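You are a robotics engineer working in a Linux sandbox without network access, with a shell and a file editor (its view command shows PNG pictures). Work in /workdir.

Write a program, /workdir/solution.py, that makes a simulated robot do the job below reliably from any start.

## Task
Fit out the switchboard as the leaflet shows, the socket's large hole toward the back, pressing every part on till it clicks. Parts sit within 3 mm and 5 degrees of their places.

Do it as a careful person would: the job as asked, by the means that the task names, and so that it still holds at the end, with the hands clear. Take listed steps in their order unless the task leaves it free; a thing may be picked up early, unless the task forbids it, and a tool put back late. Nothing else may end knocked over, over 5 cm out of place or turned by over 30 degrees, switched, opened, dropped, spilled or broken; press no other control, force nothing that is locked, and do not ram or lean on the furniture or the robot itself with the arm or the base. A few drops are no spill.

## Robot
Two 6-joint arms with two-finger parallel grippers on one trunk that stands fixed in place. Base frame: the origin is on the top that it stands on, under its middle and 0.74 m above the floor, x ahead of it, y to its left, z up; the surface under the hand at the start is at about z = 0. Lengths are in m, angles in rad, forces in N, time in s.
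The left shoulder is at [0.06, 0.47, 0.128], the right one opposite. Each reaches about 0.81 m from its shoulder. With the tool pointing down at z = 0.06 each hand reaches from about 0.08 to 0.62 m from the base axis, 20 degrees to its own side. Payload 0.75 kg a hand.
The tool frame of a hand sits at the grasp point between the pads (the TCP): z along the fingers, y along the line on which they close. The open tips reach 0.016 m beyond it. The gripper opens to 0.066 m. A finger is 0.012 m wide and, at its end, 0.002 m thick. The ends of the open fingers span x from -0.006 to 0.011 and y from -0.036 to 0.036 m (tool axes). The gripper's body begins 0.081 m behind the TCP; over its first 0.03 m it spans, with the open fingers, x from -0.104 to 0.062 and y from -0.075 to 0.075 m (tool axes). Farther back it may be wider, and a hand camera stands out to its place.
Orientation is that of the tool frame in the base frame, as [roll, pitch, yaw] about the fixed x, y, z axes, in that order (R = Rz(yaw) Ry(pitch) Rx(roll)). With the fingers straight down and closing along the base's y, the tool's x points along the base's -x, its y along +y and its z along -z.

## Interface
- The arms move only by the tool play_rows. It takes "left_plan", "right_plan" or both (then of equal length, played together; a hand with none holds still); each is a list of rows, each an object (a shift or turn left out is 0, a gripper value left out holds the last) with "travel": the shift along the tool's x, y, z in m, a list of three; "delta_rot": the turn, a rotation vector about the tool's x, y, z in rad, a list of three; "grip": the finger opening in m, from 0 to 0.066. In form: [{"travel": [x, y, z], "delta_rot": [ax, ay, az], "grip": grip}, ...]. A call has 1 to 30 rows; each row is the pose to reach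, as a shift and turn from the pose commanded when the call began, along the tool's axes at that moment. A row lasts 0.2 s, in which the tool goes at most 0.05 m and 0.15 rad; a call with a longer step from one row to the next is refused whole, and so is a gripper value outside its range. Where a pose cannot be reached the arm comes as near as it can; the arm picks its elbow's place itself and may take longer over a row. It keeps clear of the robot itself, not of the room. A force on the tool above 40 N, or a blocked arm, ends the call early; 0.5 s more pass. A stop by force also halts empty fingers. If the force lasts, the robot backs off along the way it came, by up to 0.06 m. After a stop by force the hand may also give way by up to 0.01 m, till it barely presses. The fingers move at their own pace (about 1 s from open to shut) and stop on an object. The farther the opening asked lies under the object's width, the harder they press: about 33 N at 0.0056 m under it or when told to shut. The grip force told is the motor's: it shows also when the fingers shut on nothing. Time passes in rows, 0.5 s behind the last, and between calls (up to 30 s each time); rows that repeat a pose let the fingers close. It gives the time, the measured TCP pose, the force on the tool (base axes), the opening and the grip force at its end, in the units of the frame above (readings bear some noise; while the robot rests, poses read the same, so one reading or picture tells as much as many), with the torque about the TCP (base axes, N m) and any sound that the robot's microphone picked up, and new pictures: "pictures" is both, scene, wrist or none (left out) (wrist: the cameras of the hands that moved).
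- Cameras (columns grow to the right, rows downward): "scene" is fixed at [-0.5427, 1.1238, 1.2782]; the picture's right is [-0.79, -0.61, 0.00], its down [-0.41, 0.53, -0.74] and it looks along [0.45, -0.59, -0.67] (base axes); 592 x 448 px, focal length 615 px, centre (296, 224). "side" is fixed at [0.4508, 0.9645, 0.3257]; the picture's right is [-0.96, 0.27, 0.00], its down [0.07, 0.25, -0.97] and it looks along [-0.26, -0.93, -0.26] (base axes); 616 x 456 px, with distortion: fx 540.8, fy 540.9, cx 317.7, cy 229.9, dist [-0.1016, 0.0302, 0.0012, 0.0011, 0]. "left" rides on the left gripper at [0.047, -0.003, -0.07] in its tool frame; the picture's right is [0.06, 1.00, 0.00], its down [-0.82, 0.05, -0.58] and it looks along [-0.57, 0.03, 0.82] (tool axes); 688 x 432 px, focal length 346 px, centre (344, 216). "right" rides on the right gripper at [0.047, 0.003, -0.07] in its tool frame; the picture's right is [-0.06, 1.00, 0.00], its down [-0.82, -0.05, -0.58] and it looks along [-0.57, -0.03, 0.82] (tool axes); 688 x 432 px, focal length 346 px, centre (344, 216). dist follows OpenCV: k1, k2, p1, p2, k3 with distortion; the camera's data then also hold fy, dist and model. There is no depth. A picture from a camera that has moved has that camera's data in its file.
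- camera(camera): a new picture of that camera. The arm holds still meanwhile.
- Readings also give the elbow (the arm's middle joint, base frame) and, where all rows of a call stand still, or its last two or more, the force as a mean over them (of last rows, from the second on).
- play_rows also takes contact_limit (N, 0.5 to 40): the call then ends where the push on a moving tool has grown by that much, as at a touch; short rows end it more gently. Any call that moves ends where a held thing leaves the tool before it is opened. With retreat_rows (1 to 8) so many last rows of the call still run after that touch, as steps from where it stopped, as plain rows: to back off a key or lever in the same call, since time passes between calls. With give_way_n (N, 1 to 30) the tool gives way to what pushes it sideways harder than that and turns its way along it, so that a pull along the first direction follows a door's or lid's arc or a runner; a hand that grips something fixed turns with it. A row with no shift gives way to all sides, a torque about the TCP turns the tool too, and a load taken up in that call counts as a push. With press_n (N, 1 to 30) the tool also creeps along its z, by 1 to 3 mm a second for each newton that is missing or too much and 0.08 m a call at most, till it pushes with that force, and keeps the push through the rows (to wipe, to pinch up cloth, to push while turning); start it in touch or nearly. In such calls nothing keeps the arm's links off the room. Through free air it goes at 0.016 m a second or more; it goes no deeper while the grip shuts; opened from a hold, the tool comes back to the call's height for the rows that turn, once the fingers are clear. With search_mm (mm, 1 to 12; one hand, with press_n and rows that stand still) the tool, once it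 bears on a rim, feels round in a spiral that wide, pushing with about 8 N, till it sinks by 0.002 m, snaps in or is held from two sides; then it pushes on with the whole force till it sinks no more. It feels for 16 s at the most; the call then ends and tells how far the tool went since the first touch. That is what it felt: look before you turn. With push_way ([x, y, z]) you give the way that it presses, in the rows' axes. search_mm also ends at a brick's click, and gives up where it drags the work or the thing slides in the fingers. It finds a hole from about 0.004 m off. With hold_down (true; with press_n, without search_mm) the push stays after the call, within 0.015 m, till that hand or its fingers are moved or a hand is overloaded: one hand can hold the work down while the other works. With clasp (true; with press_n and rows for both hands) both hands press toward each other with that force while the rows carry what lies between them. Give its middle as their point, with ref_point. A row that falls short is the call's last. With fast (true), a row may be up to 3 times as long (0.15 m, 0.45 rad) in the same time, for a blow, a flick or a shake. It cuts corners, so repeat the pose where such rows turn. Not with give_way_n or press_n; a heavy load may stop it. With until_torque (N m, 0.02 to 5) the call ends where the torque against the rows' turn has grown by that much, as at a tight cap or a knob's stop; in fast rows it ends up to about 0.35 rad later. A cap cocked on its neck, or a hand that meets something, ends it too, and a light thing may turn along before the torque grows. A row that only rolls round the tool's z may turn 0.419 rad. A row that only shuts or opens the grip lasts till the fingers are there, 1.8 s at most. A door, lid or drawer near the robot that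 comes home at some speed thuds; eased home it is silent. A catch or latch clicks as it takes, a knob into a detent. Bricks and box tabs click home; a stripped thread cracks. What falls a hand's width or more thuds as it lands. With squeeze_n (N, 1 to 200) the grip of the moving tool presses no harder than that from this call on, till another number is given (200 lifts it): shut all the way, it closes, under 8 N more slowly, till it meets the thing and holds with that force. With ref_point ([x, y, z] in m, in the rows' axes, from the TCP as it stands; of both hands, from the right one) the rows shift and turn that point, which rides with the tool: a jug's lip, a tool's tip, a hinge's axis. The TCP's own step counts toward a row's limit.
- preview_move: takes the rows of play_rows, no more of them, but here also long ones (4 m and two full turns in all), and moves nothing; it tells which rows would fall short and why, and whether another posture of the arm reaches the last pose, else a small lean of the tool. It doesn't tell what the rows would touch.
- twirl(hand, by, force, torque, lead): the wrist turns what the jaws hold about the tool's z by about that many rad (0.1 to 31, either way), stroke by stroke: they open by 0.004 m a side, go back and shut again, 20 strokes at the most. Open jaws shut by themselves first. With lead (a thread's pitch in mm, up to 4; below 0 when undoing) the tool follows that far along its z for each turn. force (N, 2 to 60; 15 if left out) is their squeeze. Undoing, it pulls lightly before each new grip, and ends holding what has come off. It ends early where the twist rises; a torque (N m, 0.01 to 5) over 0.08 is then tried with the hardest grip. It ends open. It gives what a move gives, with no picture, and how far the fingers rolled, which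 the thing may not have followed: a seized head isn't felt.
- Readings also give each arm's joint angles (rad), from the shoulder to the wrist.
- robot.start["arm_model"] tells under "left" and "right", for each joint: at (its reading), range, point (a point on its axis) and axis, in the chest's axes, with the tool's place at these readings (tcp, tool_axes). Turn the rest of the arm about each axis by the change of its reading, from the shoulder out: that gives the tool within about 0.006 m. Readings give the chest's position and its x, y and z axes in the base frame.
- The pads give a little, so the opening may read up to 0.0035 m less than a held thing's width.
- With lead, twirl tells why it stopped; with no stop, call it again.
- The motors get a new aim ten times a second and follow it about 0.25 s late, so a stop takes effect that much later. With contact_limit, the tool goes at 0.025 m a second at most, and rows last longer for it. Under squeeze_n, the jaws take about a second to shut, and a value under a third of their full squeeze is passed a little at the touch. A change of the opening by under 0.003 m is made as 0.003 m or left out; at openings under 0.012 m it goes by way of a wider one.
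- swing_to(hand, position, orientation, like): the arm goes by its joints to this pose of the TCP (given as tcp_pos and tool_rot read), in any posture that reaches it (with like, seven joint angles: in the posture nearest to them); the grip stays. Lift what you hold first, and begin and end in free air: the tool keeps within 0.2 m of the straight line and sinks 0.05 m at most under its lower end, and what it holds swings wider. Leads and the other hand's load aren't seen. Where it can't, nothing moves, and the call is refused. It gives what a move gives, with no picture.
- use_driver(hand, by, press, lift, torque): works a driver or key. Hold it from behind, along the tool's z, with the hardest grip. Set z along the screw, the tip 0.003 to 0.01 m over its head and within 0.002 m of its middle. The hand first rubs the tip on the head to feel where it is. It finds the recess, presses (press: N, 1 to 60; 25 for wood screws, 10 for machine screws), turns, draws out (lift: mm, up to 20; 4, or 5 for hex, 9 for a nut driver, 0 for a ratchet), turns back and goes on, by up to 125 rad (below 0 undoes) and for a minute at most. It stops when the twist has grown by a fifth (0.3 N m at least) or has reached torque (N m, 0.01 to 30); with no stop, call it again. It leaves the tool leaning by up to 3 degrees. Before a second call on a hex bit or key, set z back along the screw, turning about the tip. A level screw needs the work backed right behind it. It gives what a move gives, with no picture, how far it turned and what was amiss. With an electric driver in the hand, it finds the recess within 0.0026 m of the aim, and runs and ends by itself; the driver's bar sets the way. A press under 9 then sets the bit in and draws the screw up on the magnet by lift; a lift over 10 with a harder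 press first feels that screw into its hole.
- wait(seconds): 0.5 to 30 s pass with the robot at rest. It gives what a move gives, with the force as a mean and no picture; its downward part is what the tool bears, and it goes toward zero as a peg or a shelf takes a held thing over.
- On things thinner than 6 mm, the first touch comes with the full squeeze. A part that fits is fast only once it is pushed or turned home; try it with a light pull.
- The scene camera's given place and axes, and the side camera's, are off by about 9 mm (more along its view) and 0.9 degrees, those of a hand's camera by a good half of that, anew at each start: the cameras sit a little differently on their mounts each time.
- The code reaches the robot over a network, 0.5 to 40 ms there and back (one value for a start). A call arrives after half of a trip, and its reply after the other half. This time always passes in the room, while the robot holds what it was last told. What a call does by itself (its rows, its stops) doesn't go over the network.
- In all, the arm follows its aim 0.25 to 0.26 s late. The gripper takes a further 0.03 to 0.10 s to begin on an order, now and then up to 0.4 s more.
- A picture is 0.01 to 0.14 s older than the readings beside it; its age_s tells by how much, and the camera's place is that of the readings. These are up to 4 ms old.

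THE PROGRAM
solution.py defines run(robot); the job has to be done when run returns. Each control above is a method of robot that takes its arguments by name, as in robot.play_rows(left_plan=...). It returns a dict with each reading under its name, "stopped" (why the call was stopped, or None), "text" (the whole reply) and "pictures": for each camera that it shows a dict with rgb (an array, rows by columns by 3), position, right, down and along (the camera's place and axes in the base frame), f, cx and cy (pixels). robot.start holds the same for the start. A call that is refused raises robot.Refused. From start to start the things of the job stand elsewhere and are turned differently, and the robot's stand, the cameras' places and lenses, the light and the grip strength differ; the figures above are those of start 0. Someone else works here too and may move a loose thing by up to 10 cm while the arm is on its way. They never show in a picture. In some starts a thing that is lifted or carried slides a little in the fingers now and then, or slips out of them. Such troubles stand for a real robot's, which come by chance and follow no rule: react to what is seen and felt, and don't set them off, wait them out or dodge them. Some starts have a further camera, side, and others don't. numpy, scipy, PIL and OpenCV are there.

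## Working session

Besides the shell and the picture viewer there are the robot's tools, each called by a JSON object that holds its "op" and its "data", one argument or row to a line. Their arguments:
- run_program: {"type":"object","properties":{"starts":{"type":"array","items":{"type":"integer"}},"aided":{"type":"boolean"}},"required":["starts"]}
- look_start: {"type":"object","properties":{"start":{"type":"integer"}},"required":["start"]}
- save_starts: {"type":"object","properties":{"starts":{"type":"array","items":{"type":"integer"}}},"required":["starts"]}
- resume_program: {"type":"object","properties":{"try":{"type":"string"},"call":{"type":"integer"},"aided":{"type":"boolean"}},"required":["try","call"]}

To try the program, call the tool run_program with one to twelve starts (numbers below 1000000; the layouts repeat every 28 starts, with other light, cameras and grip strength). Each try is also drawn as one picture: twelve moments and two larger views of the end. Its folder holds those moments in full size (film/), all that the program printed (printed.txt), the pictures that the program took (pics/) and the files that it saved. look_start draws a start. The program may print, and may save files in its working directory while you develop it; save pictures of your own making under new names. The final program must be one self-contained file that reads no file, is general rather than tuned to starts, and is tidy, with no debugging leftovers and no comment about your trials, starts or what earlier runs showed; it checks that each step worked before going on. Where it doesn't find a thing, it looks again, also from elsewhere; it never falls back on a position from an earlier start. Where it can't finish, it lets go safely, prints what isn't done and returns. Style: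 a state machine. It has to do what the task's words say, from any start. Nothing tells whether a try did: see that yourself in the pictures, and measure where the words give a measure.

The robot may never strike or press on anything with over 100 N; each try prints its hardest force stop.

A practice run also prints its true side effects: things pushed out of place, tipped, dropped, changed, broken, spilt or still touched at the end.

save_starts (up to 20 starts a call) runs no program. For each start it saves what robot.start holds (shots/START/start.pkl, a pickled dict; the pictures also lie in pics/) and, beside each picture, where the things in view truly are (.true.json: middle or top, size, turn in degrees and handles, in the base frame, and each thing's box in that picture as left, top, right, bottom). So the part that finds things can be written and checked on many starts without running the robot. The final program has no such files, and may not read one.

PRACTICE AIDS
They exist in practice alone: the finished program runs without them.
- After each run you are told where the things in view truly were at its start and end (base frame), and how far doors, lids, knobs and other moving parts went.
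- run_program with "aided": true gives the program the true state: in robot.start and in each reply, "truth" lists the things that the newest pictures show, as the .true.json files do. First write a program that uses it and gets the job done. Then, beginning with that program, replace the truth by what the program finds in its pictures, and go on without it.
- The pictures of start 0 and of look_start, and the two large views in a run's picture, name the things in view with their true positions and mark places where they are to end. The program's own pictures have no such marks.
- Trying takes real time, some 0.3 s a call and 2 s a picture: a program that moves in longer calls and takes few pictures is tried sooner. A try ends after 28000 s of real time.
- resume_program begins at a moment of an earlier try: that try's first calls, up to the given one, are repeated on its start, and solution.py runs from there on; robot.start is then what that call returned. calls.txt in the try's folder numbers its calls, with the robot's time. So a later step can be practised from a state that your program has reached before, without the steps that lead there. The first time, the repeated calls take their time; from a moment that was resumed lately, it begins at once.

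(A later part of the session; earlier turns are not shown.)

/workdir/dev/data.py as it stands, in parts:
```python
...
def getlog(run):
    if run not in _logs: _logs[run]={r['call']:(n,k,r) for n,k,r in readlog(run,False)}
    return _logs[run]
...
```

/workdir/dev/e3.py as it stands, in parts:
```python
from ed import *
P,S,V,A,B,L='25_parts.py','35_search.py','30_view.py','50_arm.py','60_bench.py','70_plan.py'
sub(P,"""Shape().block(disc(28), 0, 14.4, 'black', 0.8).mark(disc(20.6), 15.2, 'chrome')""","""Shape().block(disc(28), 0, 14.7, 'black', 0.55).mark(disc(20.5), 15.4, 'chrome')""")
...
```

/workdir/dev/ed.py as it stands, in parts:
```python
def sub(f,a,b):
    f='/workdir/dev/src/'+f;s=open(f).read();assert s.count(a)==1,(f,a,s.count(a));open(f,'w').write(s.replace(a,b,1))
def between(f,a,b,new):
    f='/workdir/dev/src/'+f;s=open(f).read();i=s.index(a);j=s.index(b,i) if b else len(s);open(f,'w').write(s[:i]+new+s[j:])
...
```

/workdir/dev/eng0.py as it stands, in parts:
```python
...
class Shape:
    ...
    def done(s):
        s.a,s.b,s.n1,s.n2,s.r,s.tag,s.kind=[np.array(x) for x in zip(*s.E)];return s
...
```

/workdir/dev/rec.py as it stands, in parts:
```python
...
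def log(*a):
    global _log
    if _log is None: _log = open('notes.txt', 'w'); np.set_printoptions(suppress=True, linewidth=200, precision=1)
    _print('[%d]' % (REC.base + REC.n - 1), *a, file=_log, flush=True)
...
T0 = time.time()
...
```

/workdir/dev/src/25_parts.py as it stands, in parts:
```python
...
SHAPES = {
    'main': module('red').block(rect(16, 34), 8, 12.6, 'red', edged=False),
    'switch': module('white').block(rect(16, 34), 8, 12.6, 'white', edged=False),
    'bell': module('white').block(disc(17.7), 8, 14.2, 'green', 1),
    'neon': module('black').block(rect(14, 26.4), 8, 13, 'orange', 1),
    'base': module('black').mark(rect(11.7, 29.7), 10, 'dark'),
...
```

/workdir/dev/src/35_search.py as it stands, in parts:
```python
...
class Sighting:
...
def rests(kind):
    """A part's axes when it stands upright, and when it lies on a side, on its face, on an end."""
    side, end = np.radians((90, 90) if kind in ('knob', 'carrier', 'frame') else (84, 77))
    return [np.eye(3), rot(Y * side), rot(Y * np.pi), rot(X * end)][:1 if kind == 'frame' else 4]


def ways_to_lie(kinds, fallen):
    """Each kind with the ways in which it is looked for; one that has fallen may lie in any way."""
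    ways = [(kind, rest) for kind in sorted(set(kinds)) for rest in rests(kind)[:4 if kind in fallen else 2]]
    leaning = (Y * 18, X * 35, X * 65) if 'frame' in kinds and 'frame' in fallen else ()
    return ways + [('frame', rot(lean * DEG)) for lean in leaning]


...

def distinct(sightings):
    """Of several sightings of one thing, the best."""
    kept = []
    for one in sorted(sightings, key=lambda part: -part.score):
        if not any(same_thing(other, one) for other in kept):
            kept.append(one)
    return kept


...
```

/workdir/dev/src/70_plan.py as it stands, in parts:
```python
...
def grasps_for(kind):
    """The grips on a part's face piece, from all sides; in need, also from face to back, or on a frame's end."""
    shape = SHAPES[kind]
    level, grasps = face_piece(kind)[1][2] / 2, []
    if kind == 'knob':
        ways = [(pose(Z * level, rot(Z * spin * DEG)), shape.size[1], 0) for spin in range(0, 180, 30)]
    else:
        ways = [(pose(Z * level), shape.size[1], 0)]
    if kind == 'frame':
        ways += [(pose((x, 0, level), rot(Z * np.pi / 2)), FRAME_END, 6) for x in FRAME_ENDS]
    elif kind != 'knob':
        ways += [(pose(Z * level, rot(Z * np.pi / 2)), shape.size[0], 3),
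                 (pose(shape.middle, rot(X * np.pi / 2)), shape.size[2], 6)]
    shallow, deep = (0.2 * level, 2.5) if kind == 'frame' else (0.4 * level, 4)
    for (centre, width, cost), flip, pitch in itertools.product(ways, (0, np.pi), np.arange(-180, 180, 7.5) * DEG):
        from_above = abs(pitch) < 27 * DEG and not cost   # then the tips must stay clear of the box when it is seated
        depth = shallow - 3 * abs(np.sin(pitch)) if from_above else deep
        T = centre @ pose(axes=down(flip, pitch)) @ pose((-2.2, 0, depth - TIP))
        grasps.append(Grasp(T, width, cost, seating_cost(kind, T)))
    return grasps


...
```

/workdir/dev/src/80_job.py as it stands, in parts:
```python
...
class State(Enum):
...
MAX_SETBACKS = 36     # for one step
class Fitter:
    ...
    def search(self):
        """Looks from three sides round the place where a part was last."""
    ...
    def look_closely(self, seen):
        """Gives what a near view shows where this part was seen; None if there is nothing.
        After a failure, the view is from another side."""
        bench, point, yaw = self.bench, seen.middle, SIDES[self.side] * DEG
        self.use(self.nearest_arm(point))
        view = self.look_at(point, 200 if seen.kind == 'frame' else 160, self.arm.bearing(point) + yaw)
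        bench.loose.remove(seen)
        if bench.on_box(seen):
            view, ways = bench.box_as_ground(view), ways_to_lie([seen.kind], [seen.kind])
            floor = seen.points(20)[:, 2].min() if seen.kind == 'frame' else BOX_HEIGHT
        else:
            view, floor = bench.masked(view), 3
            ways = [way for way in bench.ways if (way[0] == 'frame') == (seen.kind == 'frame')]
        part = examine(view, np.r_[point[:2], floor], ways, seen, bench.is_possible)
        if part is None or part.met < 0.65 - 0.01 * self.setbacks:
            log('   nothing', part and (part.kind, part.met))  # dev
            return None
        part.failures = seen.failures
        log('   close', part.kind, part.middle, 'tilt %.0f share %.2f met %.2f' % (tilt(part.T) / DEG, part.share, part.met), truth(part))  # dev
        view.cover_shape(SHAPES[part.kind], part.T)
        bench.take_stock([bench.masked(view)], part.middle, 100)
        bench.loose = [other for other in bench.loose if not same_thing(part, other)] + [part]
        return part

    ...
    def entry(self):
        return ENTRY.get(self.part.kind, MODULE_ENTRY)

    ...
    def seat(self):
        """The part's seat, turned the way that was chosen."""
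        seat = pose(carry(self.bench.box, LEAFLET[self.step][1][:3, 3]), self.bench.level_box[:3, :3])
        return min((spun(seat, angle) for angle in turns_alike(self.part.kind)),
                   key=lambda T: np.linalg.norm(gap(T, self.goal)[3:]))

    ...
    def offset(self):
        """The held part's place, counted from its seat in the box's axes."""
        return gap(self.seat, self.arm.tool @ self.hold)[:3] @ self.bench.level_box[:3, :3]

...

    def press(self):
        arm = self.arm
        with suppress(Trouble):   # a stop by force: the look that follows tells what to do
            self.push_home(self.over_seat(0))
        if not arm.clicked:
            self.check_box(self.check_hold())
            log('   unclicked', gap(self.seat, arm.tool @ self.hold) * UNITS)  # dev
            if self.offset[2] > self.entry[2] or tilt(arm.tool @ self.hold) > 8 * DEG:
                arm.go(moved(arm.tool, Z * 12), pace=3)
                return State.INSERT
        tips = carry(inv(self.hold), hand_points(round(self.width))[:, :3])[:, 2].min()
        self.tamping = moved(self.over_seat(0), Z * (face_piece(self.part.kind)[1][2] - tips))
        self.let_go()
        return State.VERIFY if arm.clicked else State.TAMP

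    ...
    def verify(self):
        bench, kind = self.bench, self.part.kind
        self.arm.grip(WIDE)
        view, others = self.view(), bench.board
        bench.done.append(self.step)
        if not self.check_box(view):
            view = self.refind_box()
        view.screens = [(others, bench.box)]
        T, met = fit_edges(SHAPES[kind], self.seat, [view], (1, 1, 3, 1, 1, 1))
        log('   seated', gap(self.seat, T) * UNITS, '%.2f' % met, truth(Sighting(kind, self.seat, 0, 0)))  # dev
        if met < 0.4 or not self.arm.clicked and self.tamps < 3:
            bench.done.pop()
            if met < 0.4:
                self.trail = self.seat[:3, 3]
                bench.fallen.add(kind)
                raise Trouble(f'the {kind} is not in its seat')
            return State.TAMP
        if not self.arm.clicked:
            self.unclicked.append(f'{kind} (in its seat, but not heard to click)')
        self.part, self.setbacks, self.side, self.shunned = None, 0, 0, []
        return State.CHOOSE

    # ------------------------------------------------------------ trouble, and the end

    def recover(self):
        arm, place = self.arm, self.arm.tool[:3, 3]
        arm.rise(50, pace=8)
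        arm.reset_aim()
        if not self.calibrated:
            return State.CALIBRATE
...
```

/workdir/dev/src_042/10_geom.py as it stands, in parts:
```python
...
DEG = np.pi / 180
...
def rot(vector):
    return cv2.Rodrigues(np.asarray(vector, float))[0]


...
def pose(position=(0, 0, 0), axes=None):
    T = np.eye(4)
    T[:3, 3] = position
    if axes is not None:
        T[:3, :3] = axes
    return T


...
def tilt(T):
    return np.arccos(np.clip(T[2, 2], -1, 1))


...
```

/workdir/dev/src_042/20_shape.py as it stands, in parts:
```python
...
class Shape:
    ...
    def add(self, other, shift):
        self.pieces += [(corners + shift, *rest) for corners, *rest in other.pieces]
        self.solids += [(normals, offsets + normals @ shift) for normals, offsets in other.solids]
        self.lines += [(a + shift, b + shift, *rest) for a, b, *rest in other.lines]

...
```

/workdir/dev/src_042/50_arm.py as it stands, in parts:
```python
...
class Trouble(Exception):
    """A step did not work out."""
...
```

View /tmp/a.png

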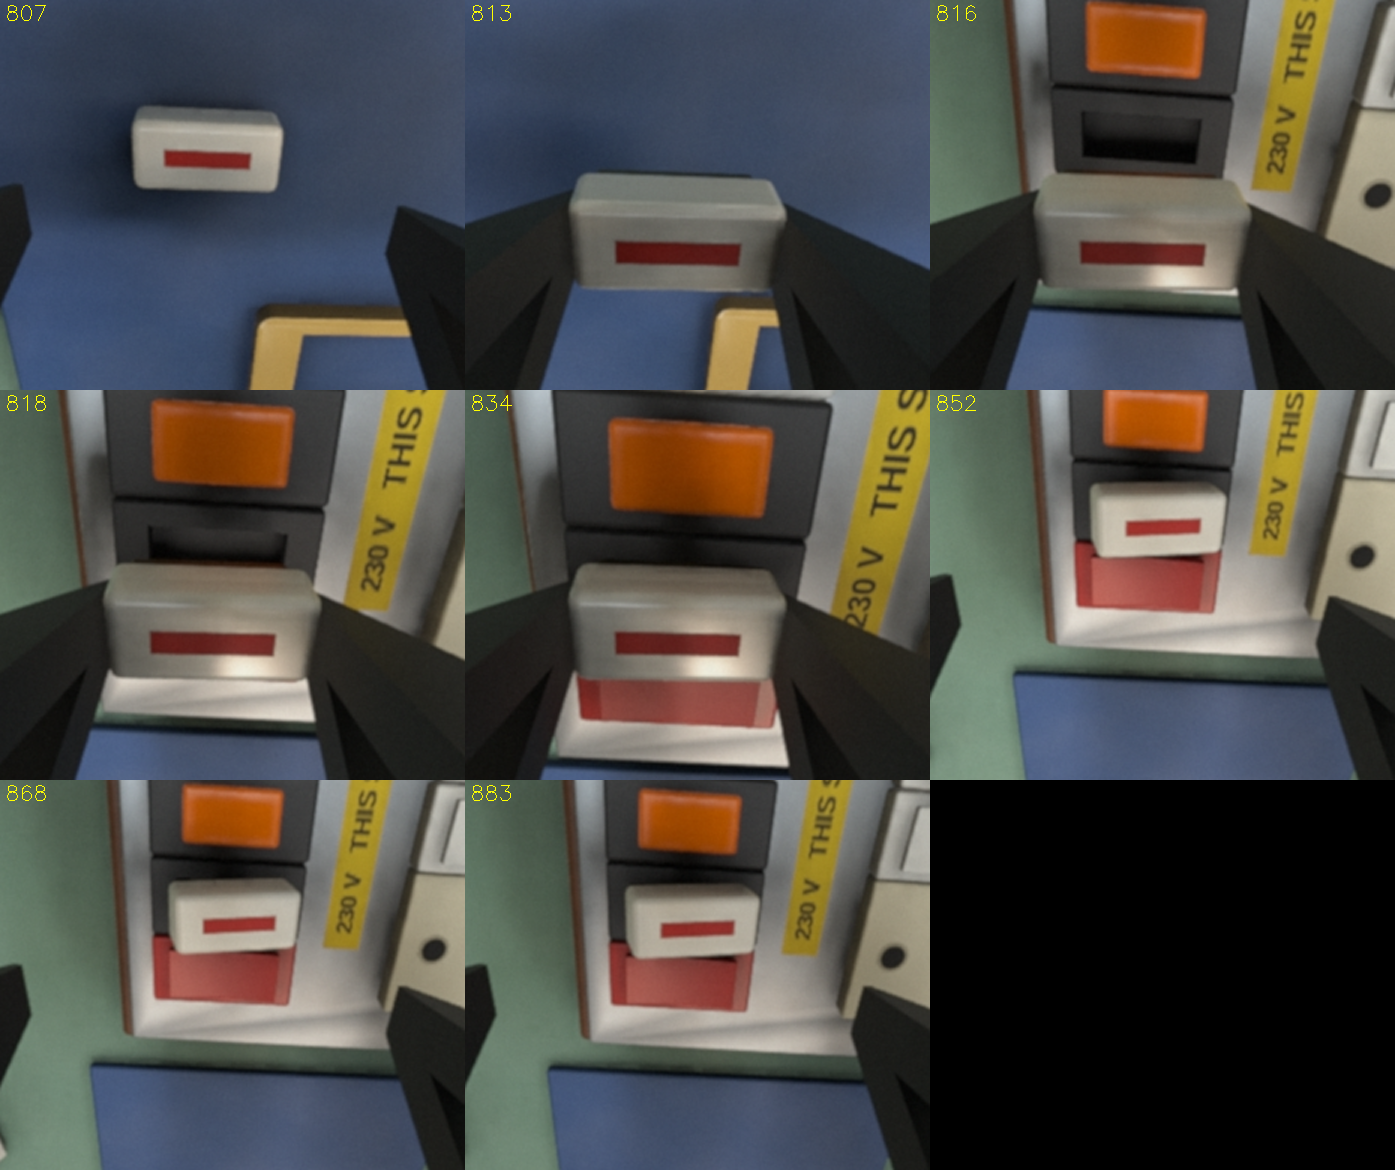

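```bash
cd /workdir/runs; cat > /workdir/dev/q79.py <<'EOF'
import glob,re,sys
kind=sys.argv[1]
for f in sorted(glob.glob('/workdir/runs/0[2-4]*/notes.txt')):
    if int(f.split('/')[-2][:3])<24: continue
    cur=None
    for l in open(f):
        m=re.search(r'== (\w+) (\d+) (\w+)',l)
        if m:
            if cur and (len(sys.argv)<3 or 'snap' not in cur): print(f.split('/')[-2],' '.join(cur),'->',m[1])
            cur=[m[1][0],m[3]] if m[1] in('PRESS','TAMP') and (m[3]==kind or kind=='all') else None
        elif cur:
            m=re.search(r'push (\d+) \[(.*?)\]',l)
            if m: cur.append('%s:%s'%(m[1],m[2].split()[2]))
            if 'heard snap' in l: cur.append('snap')
            m=re.search(r'unclicked \[(.*?)\]',l)
            if m: cur.append('U'+','.join(m[1].split()[:5]))
EOF
python3 /workdir/dev/q79.py carrier | cut -c5-170
```

```text
start10 P carrier 0:5.2 4:3.3 4:3.2 snap 8:-0.5 -> VERIFY
start12 P carrier 0:4.3 4:3.6 snap 8:-0.2 -> VERIFY
start13 P carrier 0:4.1 4:3.5 snap 8:-0.1 -> VERIFY
start14 P carrier 0:5.2 4:3.5 snap 4:0.7 -> VERIFY
start15 P carrier 0:5.1 4:2.8 4:2.7 snap 8:-0.6 -> VERIFY
start19 P carrier 0:5. 4:3.7 8:2.6 snap 12:-0.6 -> VERIFY
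start21 P carrier 0:6. 4:4.5 snap 8:-0.2 -> VERIFY
start25 P carrier 0:6.7 4:6.6 8:6.5 snap 12:0. -> VERIFY
start27 P carrier 0:5.9 4:3.8 4:3.6 snap 8:-0.2 -> VERIFY
start4 P carrier 0:5.5 4:5.5 8:5.4 snap 12:-0.6 -> VERIFY
start28 P carrier 0:6.1 4:4.1 snap 4:2.1 -> VERIFY
start29 P carrier 0:5.7 4:5.7 8:3. snap 8:-0.3 -> VERIFY
start30 P carrier 0:6.2 4:5.7 8:4.7 snap 12:-1.2 -> VERIFY
start31 P carrier 0:5.3 4:3.5 4:3.3 snap 8:-0.1 -> VERIFY
start33 P carrier 0:5.8 4:5.7 8:5.7 12:5.6 snap 16:-0.8 -> VERIFY
start34 P carrier 0:3.9 4:3.1 snap 8:-0.5 -> VERIFY
start35 P carrier 0:5.3 4:4.1 snap 8:0.3 -> VERIFY
start36 P carrier 0:5.6 4:4.3 snap 8:-0. -> VERIFY
start37 P carrier 0:4.1 0:3.5 snap 4:-0.3 -> VERIFY
start39 P carrier 0:7.2 4:5.9 8:2.9 snap 8:-0.3 -> VERIFY
start44 P carrier 0:3.6 0:3.5 4:3.2 snap 8:-0.2 -> VERIFY
start45 P carrier 0:4. 0:3.9 snap 4:-0. -> VERIFY
start46 P carrier 0:4.8 4:3.6 snap 8:0. -> VERIFY
start48 P carrier 0:5.5 4:5.6 8:3.1 snap 8:-0.8 -> VERIFY
start50 P carrier 0:5.2 4:4. snap 8:0.5 -> VERIFY
start54 P carrier 0:7.1 4:7.1 8:7. U-1.3,0.7,7.3,-0.2,0. -> INSERT
start54 P carrier 0:5.8 4:3.8 4:3.7 snap 8:0. -> VERIFY
start44 P carrier 0:5.1 snap 4:1.7 -> VERIFY
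start46 P carrier 0:4.9 4:3.9 snap 8:0.3 -> VERIFY
start54 P carrier 0:5.4 4:3.7 4:3.3 snap 8:0.2 -> VERIFY
start57 P carrier 0:5.2 4:3.9 8:2.6 snap 12:-0.6 -> VERIFY
start60 P carrier 0:5.1 4:3. 4:3. snap 8:-0.3 -> VERIFY
start51 P carrier 0:5.7 4:5.6 snap 8:-0.8 -> VERIFY
start57 P carrier 0:3.9 4:3. 8:2.7 snap 12:-0.7 -> VERIFY
start61 P carrier 0:4.3 4:3. 8:2.6 snap 12:-0.9 -> VERIFY
start62 P carrier 0:3.1 4:2.7 snap 8:-0.5 -> VERIFY
start63 P carrier 0:5.7 4:5.7 8:5.6 12:5.5 snap 16:-0.8 -> VERIFY
start64 P carrier 0:4.6 4:3.2 snap 8:-0.8 -> VERIFY
start65 P carrier 0:4.2 4:3.6 snap 8:-0.3 -> VERIFY
start66 P carrier 0:6.7 4:6.6 8:6.6 U-0.9,1.3,6.7,-0.1,-0.3 -> INSERT
start66 P carrier 0:4.1 4:2.9 8:1.9 snap 12:-1.4 -> VERIFY
start67 P carrier 0:6.1 4:6. 8:3. 8:2.7 snap 12:-0.5 -> VERIFY
start68 P carrier 0:3.9 4:2. 4:2. 8:0.6 12:0.6 16:0.6 20:0.6 24:0.6 28:0.7 U0.2,0.,1.8,3.3,-0.1 -> TAMP
start68 T carrier 0:2.2 snap 4:1.5 -> VERIFY
start69 P carrier 0:5. 4:4. snap 8:0.1 -> VERIFY
start70 P carrier 0:5.6 4:3.4 4:2.9 snap 8:-0.7 -> VERIFY
start71 P carrier 0:3.9 snap 4:0.3 -> VERIFY
start72 P carrier 0:5.8 4:4.4 snap 8:0.2 -> VERIFY
start73 P carrier 0:4.6 4:3.3 snap 8:-0.2 -> VERIFY
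start74 P carrier 0:4.8 4:3.2 4:3.1 snap 8:-0.4 -> VERIFY
start75 P carrier 0:5.3 4:4.2 snap 8:0.6 -> VERIFY
start1018 P carrier 0:6.4 4:6.3 8:6.2 snap 12:0.1 -> VERIFY
start1020 P carrier 0:5.4 4:4. snap 8:0.8 -> VERIFY
start200 P carrier 0:4.3 4:4.2 snap 8:0.2 -> VERIFY
start205 P carrier 0:3.6 0:3.4 4:2.5 snap 8:-1.2 -> VERIFY
start211 P carrier 0:4.8 4:3.7 snap 8:0.2 -> VERIFY
start221 P carrier 0:4.2 4:2.3 4:2.3 snap 8:-1.2 -> VERIFY
start249 P carrier 0:5.6 4:3.4 4:3.3 snap 8:-0.3 -> VERIFY
start261 P carrier 0:5.2 4:3.3 snap 4:-0.3 -> VERIFY
start277 P carrier 0:5.3 4:4. snap 8:0.2 -> VERIFY
start279 P carrier 0:5.7 4:3.4 snap 4:-0.1 -> VERIFY
start76 P carrier 0:6. 4:4.6 8:3.6 snap 12:0.5 -> VERIFY
start78 P carrier 0:5.9 4:5.8 8:5.5 12:5.4 16:5.1 snap 20:-1.3 -> VERIFY
start79 P carrier 0:5.6 4:3.6 4:3.5 snap 8:-0.1 -> VERIFY
start81 P carrier 0:4.7 4:3.1 4:2. snap 8:-1.1 -> VERIFY
start82 P carrier 0:4.2 4:3.1 snap 8:-0.4 -> VERIFY
start101 P carrier 0:5.1 4:4.2 snap 8:0.2 -> VERIFY
start84 P carrier 0:4.1 4:4.1 snap 8:0.6 -> VERIFY
start86 P carrier 0:5.1 snap 4:1.3 -> VERIFY
start89 P carrier 0:4.6 4:3.5 snap 8:-0.1 -> VERIFY
start91 P carrier 0:3.1 0:3.1 4:2.8 snap 8:-0.4 -> VERIFY
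start93 P carrier 0:4.6 4:3.2 snap 8:-0.5 -> VERIFY
start96 P carrier 0:5.2 4:3.7 snap 8:-0.2 -> VERIFY
start99 P carrier 0:5.4 4:3.7 4:3.2 snap 8:-0.3 -> VERIFY
```

```bash
python3 /workdir/dev/q79.py all 1 | cut -c10-200 | sed -E 's/ ([0-9]+:[-0-9.]+ )+([0-9]+:[-0-9.]+)/ ..\2/'; grep -h -A3 "== VERIFY" /workdir/runs/0{29,37}*/notes.txt | grep seated | sed -E 's/.*seated \[(.*)\] ([0-9.]+) .*true (\w+).*/\3 \1 \2/' | python3 -c "
import sys,numpy as np,collections
d=collections.defaultdict(list)
for l in sys.stdin:
    w=l.split()
    try: d[w[0]].append(list(map(float,w[1:])))
    except: pass
np.set_printoptions(precision=1,suppress=True)
for k,v in d.items(): v=np.array(v);print(k,len(v),'sd',v.std(0),'max',abs(v).max(0),'zmax',v[:,2].max(),v[:,6].min())"
```

```text
13 P frame ..28:-0.5 U0.1,1.,-0.5,0.2,-0. -> TAMP
19 P frame ..28:0.8 U0.2,-0.2,1.1,0.3,0.2 -> TAMP
21 P frame ..28:-1. U-0.3,1.,-0.7,0.2,-0.2 -> TAMP
28 P frame ..8:3.9 U0.1,1.6,5.,-3.7,-0.1 -> INSERT
45 P frame ..8:4.8 U0.4,2.,5.2,-3.6,-0.4 -> INSERT
46 P neon ..28:0.4 U0.2,-0.6,0.5,-0.,0.1 -> TAMP
48 P main ..28:0.2 U0.5,-0.2,1.6,-0.2,0.1 -> TAMP
54 P carrier ..8:7. U-1.3,0.7,7.3,-0.2,0. -> INSERT
60 P frame ..28:0.3 U0.5,1.2,2.7,0.,-0.3 -> TAMP
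60 T frame ..8:4.3 -> VERIFY
60 T frame ..8:4.3 -> VERIFY
60 T frame ..8:4.3 -> VERIFY
66 P carrier ..8:6.6 U-0.9,1.3,6.7,-0.1,-0.3 -> INSERT
68 P carrier ..28:0.7 U0.2,0.,1.8,3.3,-0.1 -> TAMP
68 P frame ..8:4. U-0.2,-2.5,8.9,3.7,-0.1 -> INSERT
69 P frame ..8:4.2 U0.2,-0.6,5.,3.9,-0.1 -> INSERT
221 P frame ..8:4.2 U-0.2,0.8,4.8,-3.7,-0.1 -> INSERT
261 P frame ..8:4.8 U0.3,-0.5,7.1,-4.,-0.3 -> INSERT
261 P frame ..28:1.8 U-0.2,-0.7,3.8,-1.9,-0.7 -> INSERT
261 P frame ..8:4.1 U0.1,0.4,5.2,-3.9,-0.3 -> INSERT
78 P frame ..8:3.7 U-0.2,-1.9,4.5,3.6,-0.1 -> INSERT
82 P main ..28:1.5 U0.2,-0.6,1.3,-0.2,-0.1 -> TAMP
86 P frame ..8:4.4 U-0.2,-1.5,5.8,3.7,-0.3 -> INSERT
93 P frame ..8:4.1 U0.,0.6,7.,3.8,-0.1 -> INSERT
93 P frame ..28:-0.7 U-0.3,-1.,-0.4,-0.1,-0. -> TAMP
93 T frame ..28:0.1 -> VERIFY
93 T frame ..28:0.3 -> VERIFY
93 T frame ..28:0.1 -> VERIFY
96 P neon ..28:1.9 U0.2,0.6,1.5,0.4,0.1 -> TAMP
96 P frame ..8:3.1 U0.4,-0.1,4.1,3.1,-0.3 -> INSERT
96 P frame ..8:3.7 U0.4,-0.2,4.,2.9,-0.3 -> INSERT
96 P frame ..8:4.1 U0.4,-2.1,4.6,3.5,-0.2 -> INSERT
96 P frame ..8:4. U0.3,0.1,3.8,3.2,0.3 -> INSERT
96 P frame ..8:3.6 U0.2,-2.3,8.6,3.,-0.2 -> INSERT
96 P frame ..8:3.8 U0.4,0.,4.,3.,-0.1 -> INSERT
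96 P frame ..8:3.3 U0.4,-0.7,4.1,2.9,-0.2 -> INSERT
96 P frame ..8:3.7 U0.4,-0.7,4.,2.8,-0.1 -> INSERT
96 P frame ..8:3.5 U0.5,-0.2,4.1,2.8,-0.1 -> INSERT
96 P frame ..28:2.7 U0.1,0.1,4.2,2.9,-0.1 -> INSERT
96 P frame ..8:3. U0.3,-0.1,4.,2.6,-0.5 -> INSERT
96 P frame ..8:3.7 U0.5,-0.5,4.,2.9,-0.2 -> INSERT
96 P frame ..8:3.2 U0.4,0.4,3.9,2.8,-0.4 -> INSERT
99 P frame ..28:-1.5 U-0.3,-0.3,-1.2,-0.5,0.1 -> TAMP
99 T frame ..28:-0.7 -> VERIFY
99 T frame ..28:-0.5 -> VERIFY
99 T frame ..28:-0.4 -> VERIFY
main 20 sd [0.2 0.1 0.4 0.2 0.1 0.1 0. ] max [0.3 0.4 1.7 0.6 0.2 0.2 1. ] zmax -0.2 0.88
base 20 sd [0.2 0.2 0.3 0.2 0.1 0.1 0. ] max [0.3 0.3 1.3 0.4 0.3 0.2 1. ] zmax 0.2 0.87
neon 20 sd [0.2 0.2 0.2 0.  0.2 0.1 0. ] max [0.3 0.6 1.2 0.1 0.4 0.3 1. ] zmax -0.2 0.91
switch 80 sd [0.2 0.6 0.6 0.1 0.1 0.2 0.1] max [0.4 2.5 2.9 0.3 0.3 0.6 1. ] zmax 0.5 0.62
regulator 20 sd [0.1 0.1 0.2 0.4 0.2 0.1 0. ] max [0.1 0.3 1.  0.8 0.6 0.3 1. ] zmax 0.1 0.81
socket 20 sd [0.  0.  0.2 0.1 0.1 0.1 0. ] max [0.2 0.1 0.9 0.4 0.5 0.2 0.9] zmax -0.2 0.85
bell 20 sd [0.1 0.1 0.5 0.1 0.2 0.3 0.1] max [0.3 0.8 2.5 0.3 0.3 0.7 0.9] zmax -0.4 0.74
knob 20 sd [0.1 0.1 0.2 0.2 0.2 0.  0. ] max [0.4 0.3 2.  0.5 0.4 0.1 1. ] zmax -1.0 0.91
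carrier 20 sd [0.2 0.2 0.5 0.7 0.1 0.2 0. ] max [0.7 0.4 1.2 1.6 0.2 0.4 1. ] zmax 1.2 0.98
frame 39 sd [0.2 0.4 0.7 0.6 0.2 0.1 0. ] max [0.7 1.1 1.8 1.2 0.3 0.3 1. ] zmax 1.8 0.83
```

```bash
cd /workdir/dev; cp -r src src_046; cat > e1.py <<'EOF'
from ed import *
S='35_search.py'
sub(J,'''            if self.offset[2] > self.entry[2] or tilt(arm.tool @ self.hold) > 8 * DEG:
''','''            if self.offset[2] > min(self.entry[2], self.entry[0] / 2) or tilt(arm.tool @ self.hold) > 8 * DEG:
''')
sub(J,'''    def press(self):
        arm''','''    def press(self):
        """A part that hasn't clicked is let go only if it is more than half way in."""
        arm''')
between(S,'''    side, end = np.radians''','''    leaning =''','''    if kind == 'frame':
        return [rot(X * angle * DEG) for angle in (0, 90, 180)]
    side, end = np.radians((90, 90) if kind in ('knob', 'carrier') else (84, 77))
    return [np.eye(3), rot(Y * side), rot(Y * np.pi), rot(X * end)]


def ways_to_lie(kinds, fallen):
    """Each kind with the ways in which it is looked for; one that has fallen may lie in any way."""
    ways = [(kind, rest) for kind in sorted(set(kinds))
            for rest in rests(kind)[:1 if kind == 'frame' else 4 if kind in fallen else 2]]
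''')
sub(S,'''def distinct(sightings):''','''def overturned(part):
    """A part's pose if it lay the other side up."""
    middle = SHAPES[part.kind].middle
    return part.T @ pose(middle, rot(X * np.pi)) @ pose(-middle)


def distinct(sightings):''')
sub(J,'''        part.failures = seen.failures
''','''        part.failures = seen.failures
        if part.kind == 'frame' and part.T[:3, 2] @ seen.T[:3, 2] < 0:   # its two sides look alike
            part.T = overturned(part)
''')
between(J,'''        if met < 0.4 or not self.arm.clicked and self.tamps < 3:''','''        self.part, self.setbacks, self.side''','''        if met < 0.4:
            bench.done.pop()
            self.trail = self.seat[:3, 3]
            bench.fallen.add(kind)
            raise Trouble(f'the {kind} is not in its seat')
        if not self.arm.clicked:
            if self.tamps < 3:
                bench.done.pop()
                return State.TAMP
            if kind in bench.fallen and kind == 'frame' and self.setbacks < MAX_SETBACKS - 12:
                bench.done.pop()
                self.part.T = overturned(Sighting(kind, T, 0, 0))
                bench.loose.append(self.part)
                self.setbacks += 4
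                raise Trouble('the frame does not click: it may have fallen on its face')
            self.unclicked.append(f'{kind} (in its seat, but not heard to click)')
''')
EOF
python3 e1.py; cat > r.py <<'EOF'
RESUME='/workdir/runs/042_start99/states/773_SEARCH.pkl'
_cp = checkpoint; _n = [0]
STOP_AT = lambda f, s: time.time() - T0 > 1200
def checkpoint(f, state):
    if state is State.PLAN and tilt(f.part.T) < 10 * DEG and not _n[0]:
        _n[0] = 1; f.part.T = overturned(f.part); log('   PRETEND')
    _cp(f, state)
EOF
python3 build.py r.py
```

```text
(no output)
```

{"op": "resume_program", "data": {
  "try": "042_start99",
  "call": 773,
  "aided": true
}}

```text
start 99: the program ran to its end; ended at 1616 s after 100 calls; force stops 0; side effects: none; picture: runs/047_start99/film.png
truly, at the start (base frame, m): switchboard box middle [0.243, 0.007, 0.019], turned -90.0 degrees; red main switch middle [0.175, 0.334, 0.017], turned 19.0 degrees; black fuse base middle [0.203, -0.239, 0.019], turned -90.0 degrees; orange neon indicator middle [0.203, 0.203, 0.02], turned -90.0 degrees; white switch module middle [0.203, -0.137, 0.02], turned -90.0 degrees; grey fan regulator middle [0.174, -0.384, 0.024], turned 73.0 degrees; three pin socket module middle [0.203, 0.267, 0.019], turned -90.0 degrees; white switch module middle [0.222, 0.417, 0.013], turned 71.0 degrees; white switch module middle [0.298, 0.155, 0.02], turned -90.0 degrees; white switch module middle [0.298, -0.141, 0.02], turned -90.0 degrees; green bell push middle [0.279, -0.307, 0.017], turned -24.0 degrees; china fuse carrier middle [0.203, 0.153, 0.017], turned -90.0 degrees; black regulator knob middle [0.113, -0.271, 0.008], turned 157.0 degrees; gold cover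 frame middle [0.314, 0.414, 0.009], turned 98.0 degrees; gold cover frame middle [0.309, -0.402, 0.008], turned 7.0 degrees; switchboard leaflet middle [0.492, 0.073, 0.133], turned -92.0 degrees
truly, at the end (base frame, m): switchboard box middle [0.243, 0.007, 0.019], turned -90.0 degrees; red main switch middle [0.281, 0.063, 0.037], turned 90.0 degrees; black fuse base middle [0.281, 0.041, 0.036], turned 90.0 degrees; orange neon indicator middle [0.281, 0.018, 0.037], turned -90.0 degrees; white switch module middle [0.205, -0.027, 0.037], turned -90.0 degrees; grey fan regulator middle [0.281, -0.038, 0.041], turned -90.0 degrees; three pin socket module middle [0.205, 0.052, 0.036], turned -90.0 degrees; white switch module middle [0.205, 0.018, 0.037], turned 90.0 degrees; white switch module middle [0.205, -0.004, 0.037], turned -90.0 degrees; white switch module middle [0.281, -0.004, 0.038], turned 91.0 degrees; green bell push middle [0.205, -0.049, 0.038], turned -90.0 degrees; china fuse carrier middle [0.281, 0.041, 0.051], turned -90.0 degrees; black regulator knob middle [0.281, -0.038, 0.056], turned 11.0 degrees; gold cover frame middle [0.205, 0.007, 0.043], turned 90.0 degrees; gold cover frame middle [0.281, 0.007, 0.043], turned -90.0 degrees; left module board middle [0.253, 0.267, 0.003], turned -90.0 degrees
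step 14: the right arm was stopped
the switchboard is fitted out
```

```bash
cd /workdir/runs; grep -E "PRETEND|TROUBLE|close|shove|width|nothing|Trace|plan|snap|seated|put down" 047_start99/notes.txt | cut -c1-160 | head -80
```

```text
[793]    close frame [318.3 -31.6  26.1] tilt 64 share 0.48 met 0.86 | true frame [2.7 1.6 1.9] t64 y-94
[793]    plan cost 38.3 (here 8.5, direct inf)
[800]    width 13.4 14.7
[808]    put down [ 1.2  0.1  0.4  0.5 -0.5  0.2] [ 0.2 -2.6  9.1]
[815]    close frame [ 244.9 -216.2   10. ] tilt 0 share 0.30 met 0.89 | true frame [1.1 1.2 1. ] t0 y30
[815]    PRETEND
[815]    plan cost 63.3 (here 8.9, direct inf)
[823]    width 13.4 14.7
[824] TROUBLE the right arm was stopped
[838]    close frame [ 243.8 -214.5   10.1] tilt 0 share 0.55 met 0.86 | true frame [2.2 0.5 0.9] t0 y29
[838]    plan cost 2.8 (here 0.6, direct 2.8)
[845]    width 57.0 58.0
[863]    heard snap
[869]    seated [-0.1  0.8 -0.8  0.1 -0.2 -0.1] 0.92 | true frame [2.7 0.9 0.5] t0 y90
```

```bash
cd /workdir/runs; grep -A12 PRETEND 047_start99/notes.txt | cut -c1-160; sed -n 16,32p 045_start99/notes.txt | cut -c1-160; cd ../dev; python3 - <<'EOF'
from data import *
L=getlog('047_start99')
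for c in range(820,827):
    n,k,r=L[c];print(c,n,r.get('stopped'),r.get('right_opening'),r.get('right_wrist_force'),r.get('right_tcp_pos'))
EOF
grep -n -A22 "def hand_points" src/40_model.py; grep -n "TIP" src/40_model.py
```

```text
[815]    PRETEND
[815] == PLAN 13 frame right t=0 wall=155
[815]    plan cost 63.3 (here 8.9, direct inf)
[816] == PICK 13 frame right t=1515 wall=167
[819]    second look [-1.4  1.7 -0.4  0.6 -0.2 -0.2] 0.97
[822]    at grasp [ 0.7  0.5  3.3  0.4  0.2 -0.2] 28.7
[823]    width 13.4 14.7
[824]    STOP stopped in row 5 (right hand): the held thing left the tool; the commanded pose is now the measured one t: 1530.5
left_tcp_pos: [0.3435, 0.4317, 0.2369]
left_tool_rot: [3.126, 0.032, 3.122]
left_wrist_force: [0.3, 0.2, -0.2]
left_moment: [-0.01, 0.0, 0.0]
left_opening: 0.0659
[794] == PICK 13 frame right t=1468 wall=79
[796]    second look [-1.3  0.3  2.   0.9  0.4  0. ] 0.95
[799]    at grasp [-0.3 -0.8 -1.3  0.1 -0.3  0.3] 22.7
[800]    width 13.4 14.7
[801] == CARRY 13 frame right t=1482 wall=91
[802]    hold [ 0.7 -0.2  0.4 -0.  -0.2  0.8] 0.93 | true frame [4.3 1.3 0.3] t63 y-95
[802] == SET_DOWN 13 frame right t=0 wall=93
[804]    hold [-0.  -0.3 -0.  -0.  -0.1  0.7] 0.92 | true frame [4.4 1.5 0.8] t63 y-95
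[806]    put down [-0.5  0.  -0.2  0.1  0.  -0.1] [-0.6 -2.   7. ]
[810] == INSPECT 13 frame right t=1492 wall=104
[813]    examine frame t63 345666 0.87;
[813]    close frame [328.  -33.6  25.7] tilt 63 share 0.51 met 0.87 | true frame [2.  1.6 2.3] t63 y-105
[813] == PLAN 13 frame right t=0 wall=110
[813]    plan cost 38.5 (here 8.7, direct inf)
[814] == PICK 13 frame right t=1506 wall=117
[816]    second look [-1.1  0.6  3.1  0.4  0.9 -0.1] 0.94
[819]    at grasp [-0.1 -0.6 -1.1  0.1 -0.1  0.1] 20.7
820 play_rows None 0.0291 [0.9, -0.7, 3.2] [0.3218, -0.1823, 0.0507]
821 play_rows None 0.0291 [1.1, -0.1, 1.8] [0.3226, -0.1827, 0.043]
822 play_rows None 0.0294 [-1.3, -2.3, 10.3] [0.3239, -0.1819, 0.0304]
823 play_rows None 0.0134 [0.2, -1.0, 10.3] [0.3238, -0.1814, 0.0304]
824 play_rows stopped in row 5 (right hand): the held thing left the tool; the commanded pose is now the measured one 0.0 [-2.6, -1.0, -0.3] [0.3239, -0.1812, 0.0683]
825 play_rows None 0.0 [-0.2, 0.1, -4.4] [0.3251, -0.1792, 0.1247]
826 swing_to None 0.0 [-0.3, -0.2, -1.1] [0.3251, -0.1794, 0.1246]
110:def hand_points(opening):
111-    """Points all over the hand, in the tool frame; a fourth column holds the margin that each needs."""
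112-    points = []
113-    for z in (TIP, 12, 6, -2, -10, -20, -32, -45):
114-        back, front, thick, margin = (np.interp(z, (-45, -20, TIP), values) for values in
115-                                      ((-24, -15, -1.6), (24, 15.6, 7.5), (28, 18, 2.4), (8, 4, 0)))
116-        for x, y in lattice((back, opening / 2), (front, opening / 2 + thick), 12):
117-            points += [(x, y, z, margin), (x, -y, z, margin)]
118-    return np.vstack([points, HAND_BODY])
119-
120-
5:TIP = 16.8    # how far the fingertips reach beyond the TCP
113:    for z in (TIP, 12, 6, -2, -10, -20, -32, -45):
114:        back, front, thick, margin = (np.interp(z, (-45, -20, TIP), values) for values in
```

```bash
cd /workdir/dev; cat > e1.py <<'EOF'
from ed import *
P='70_plan.py'
sub(P,"(0.2 * level, 2.5)","(0.2 * level, 1.5)")
sub(P,'''        from_above = abs''','''        if kind == 'frame' and abs(np.sin(pitch)) > 0.65:   # a finger would meet the long bars
            continue
        from_above = abs''')
EOF
python3 e1.py; python3 build.py r.py
```

```text
(no output)
```

{"op": "resume_program", "data": {
  "try": "042_start99",
  "call": 773,
  "aided": true
}}

```text
start 99: the program ran to its end; ended at 1674 s after 132 calls; force stops 0; side effects: none; picture: runs/048_start99/film.png
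truly, at the start (base frame, m): switchboard box middle [0.243, 0.007, 0.019], turned -90.0 degrees; red main switch middle [0.175, 0.334, 0.017], turned 19.0 degrees; black fuse base middle [0.203, -0.239, 0.019], turned -90.0 degrees; orange neon indicator middle [0.203, 0.203, 0.02], turned -90.0 degrees; white switch module middle [0.203, -0.137, 0.02], turned -90.0 degrees; grey fan regulator middle [0.174, -0.384, 0.024], turned 73.0 degrees; three pin socket module middle [0.203, 0.267, 0.019], turned -90.0 degrees; white switch module middle [0.222, 0.417, 0.013], turned 71.0 degrees; white switch module middle [0.298, 0.155, 0.02], turned -90.0 degrees; white switch module middle [0.298, -0.141, 0.02], turned -90.0 degrees; green bell push middle [0.279, -0.307, 0.017], turned -24.0 degrees; china fuse carrier middle [0.203, 0.153, 0.017], turned -90.0 degrees; black regulator knob middle [0.113, -0.271, 0.008], turned 157.0 degrees; gold cover frame middle [0.314, 0.414, 0.009], turned 98.0 degrees; gold cover frame middle [0.309, -0.402, 0.008], turned 7.0 degrees; switchboard leaflet middle [0.492, 0.073, 0.133], turned -92.0 degrees
truly, at the end (base frame, m): switchboard box middle [0.243, 0.007, 0.019], turned -90.0 degrees; red main switch middle [0.281, 0.063, 0.037], turned 90.0 degrees; black fuse base middle [0.281, 0.041, 0.036], turned 90.0 degrees; orange neon indicator middle [0.281, 0.018, 0.037], turned -90.0 degrees; white switch module middle [0.205, -0.027, 0.037], turned -90.0 degrees; grey fan regulator middle [0.281, -0.038, 0.041], turned -90.0 degrees; three pin socket module middle [0.205, 0.052, 0.036], turned -90.0 degrees; white switch module middle [0.205, 0.018, 0.037], turned 90.0 degrees; white switch module middle [0.205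, -0.004, 0.037], turned -90.0 degrees; white switch module middle [0.281, -0.004, 0.038], turned 91.0 degrees; green bell push middle [0.205, -0.049, 0.038], turned -90.0 degrees; china fuse carrier middle [0.281, 0.041, 0.051], turned -90.0 degrees; black regulator knob middle [0.281, -0.038, 0.056], turned 11.0 degrees; gold cover frame middle [0.248, -0.2, 0.011], turned -151.0 degrees; gold cover frame middle [0.281, 0.007, 0.043], turned -90.0 degrees; left module board middle [0.253, 0.267, 0.003], turned -90.0 degrees
step 14: no grip on the frame leads to its place
step 14: the right hand finds no clear way
step 14: the right hand finds no clear way
step 14: the right hand finds no clear way
step 14: the right hand finds no clear way
step 14: the right hand finds no clear way
step 14: the right hand finds no clear way
step 14: the right hand finds no clear way
step 14: the right hand finds no clear way
step 14: the right hand finds no clear way
step 14: the right hand finds no clear way
step 14: the right hand finds no clear way
step 14: the right hand finds no clear way
step 14: the right hand finds no clear way
step 14: the right hand finds no clear way
step 14: the right hand finds no clear way
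step 14: the right hand finds no clear way
not done: frame
```

```bash
cd /workdir/runs; grep -E "PRETEND|TROUBLE|close|shove|at grasp|width|nothing|Trace|plan|snap|seated|put down" 048_start99/notes.txt | cut -c1-160 | head -80
```

```text
[793]    close frame [318.4 -31.5  26.6] tilt 64 share 0.46 met 0.87 | true frame [2.6 1.5 1.4] t64 y-94
[793] TROUBLE no grip on the frame leads to its place
[798]    close frame [317.7 -31.   27. ] tilt 65 share 0.47 met 0.89 | true frame [3.3 1.  1. ] t64 y-94
[802]    shove [317.7 -31.   27. ] tip [ 299.3 -119.4   43.7] by [ 41.9 156.5   0. ] lean 16
[826]    close frame [346.   -7.7  12.3] tilt 19 share 0.43 met 0.90 | true frame [4.  1.7 0.7] t18 y-90
[826]    plan cost 28.7 (here 6.9, direct inf)
[832]    at grasp [-1.2  0.3 -0.8  0.   0.2 -0. ] 28.7
[833]    width 13.4 14.7
[839]    put down [ 1.1  0.1  1.5 -0.1 -0.5 -0. ] [-1.2 -0.6 19. ]
[846]    close frame [ 243.2 -202.3   10.1] tilt 0 share 0.54 met 0.88 | true frame [1.8 0.3 0.9] t0 y-150
[846]    PRETEND
[846]    plan cost 65.9 (here 8.2, direct inf)
[853]    at grasp [-1.1  0.4  1.5  0.2 -0.1  0.1] 28.7
[854]    width 13.4 14.7
[856] TROUBLE the right hand finds no clear way
[859] TROUBLE the right hand finds no clear way
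[862] TROUBLE the right hand finds no clear way
[865] TROUBLE the right hand finds no clear way
[868] TROUBLE the right hand finds no clear way
[871] TROUBLE the right hand finds no clear way
[874] TROUBLE the right hand finds no clear way
[877] TROUBLE the right hand finds no clear way
[880] TROUBLE the right hand finds no clear way
[882] TROUBLE the right hand finds no clear way
[884] TROUBLE the right hand finds no clear way
[886] TROUBLE the right hand finds no clear way
[888] TROUBLE the right hand finds no clear way
[890] TROUBLE the right hand finds no clear way
[892] TROUBLE the right hand finds no clear way
[894] TROUBLE the right hand finds no clear way
[900]    put down [ 0.4  0.6  0.3  0.4  0.1 -0.4] [ 0.5 -1.3  8. ]
```

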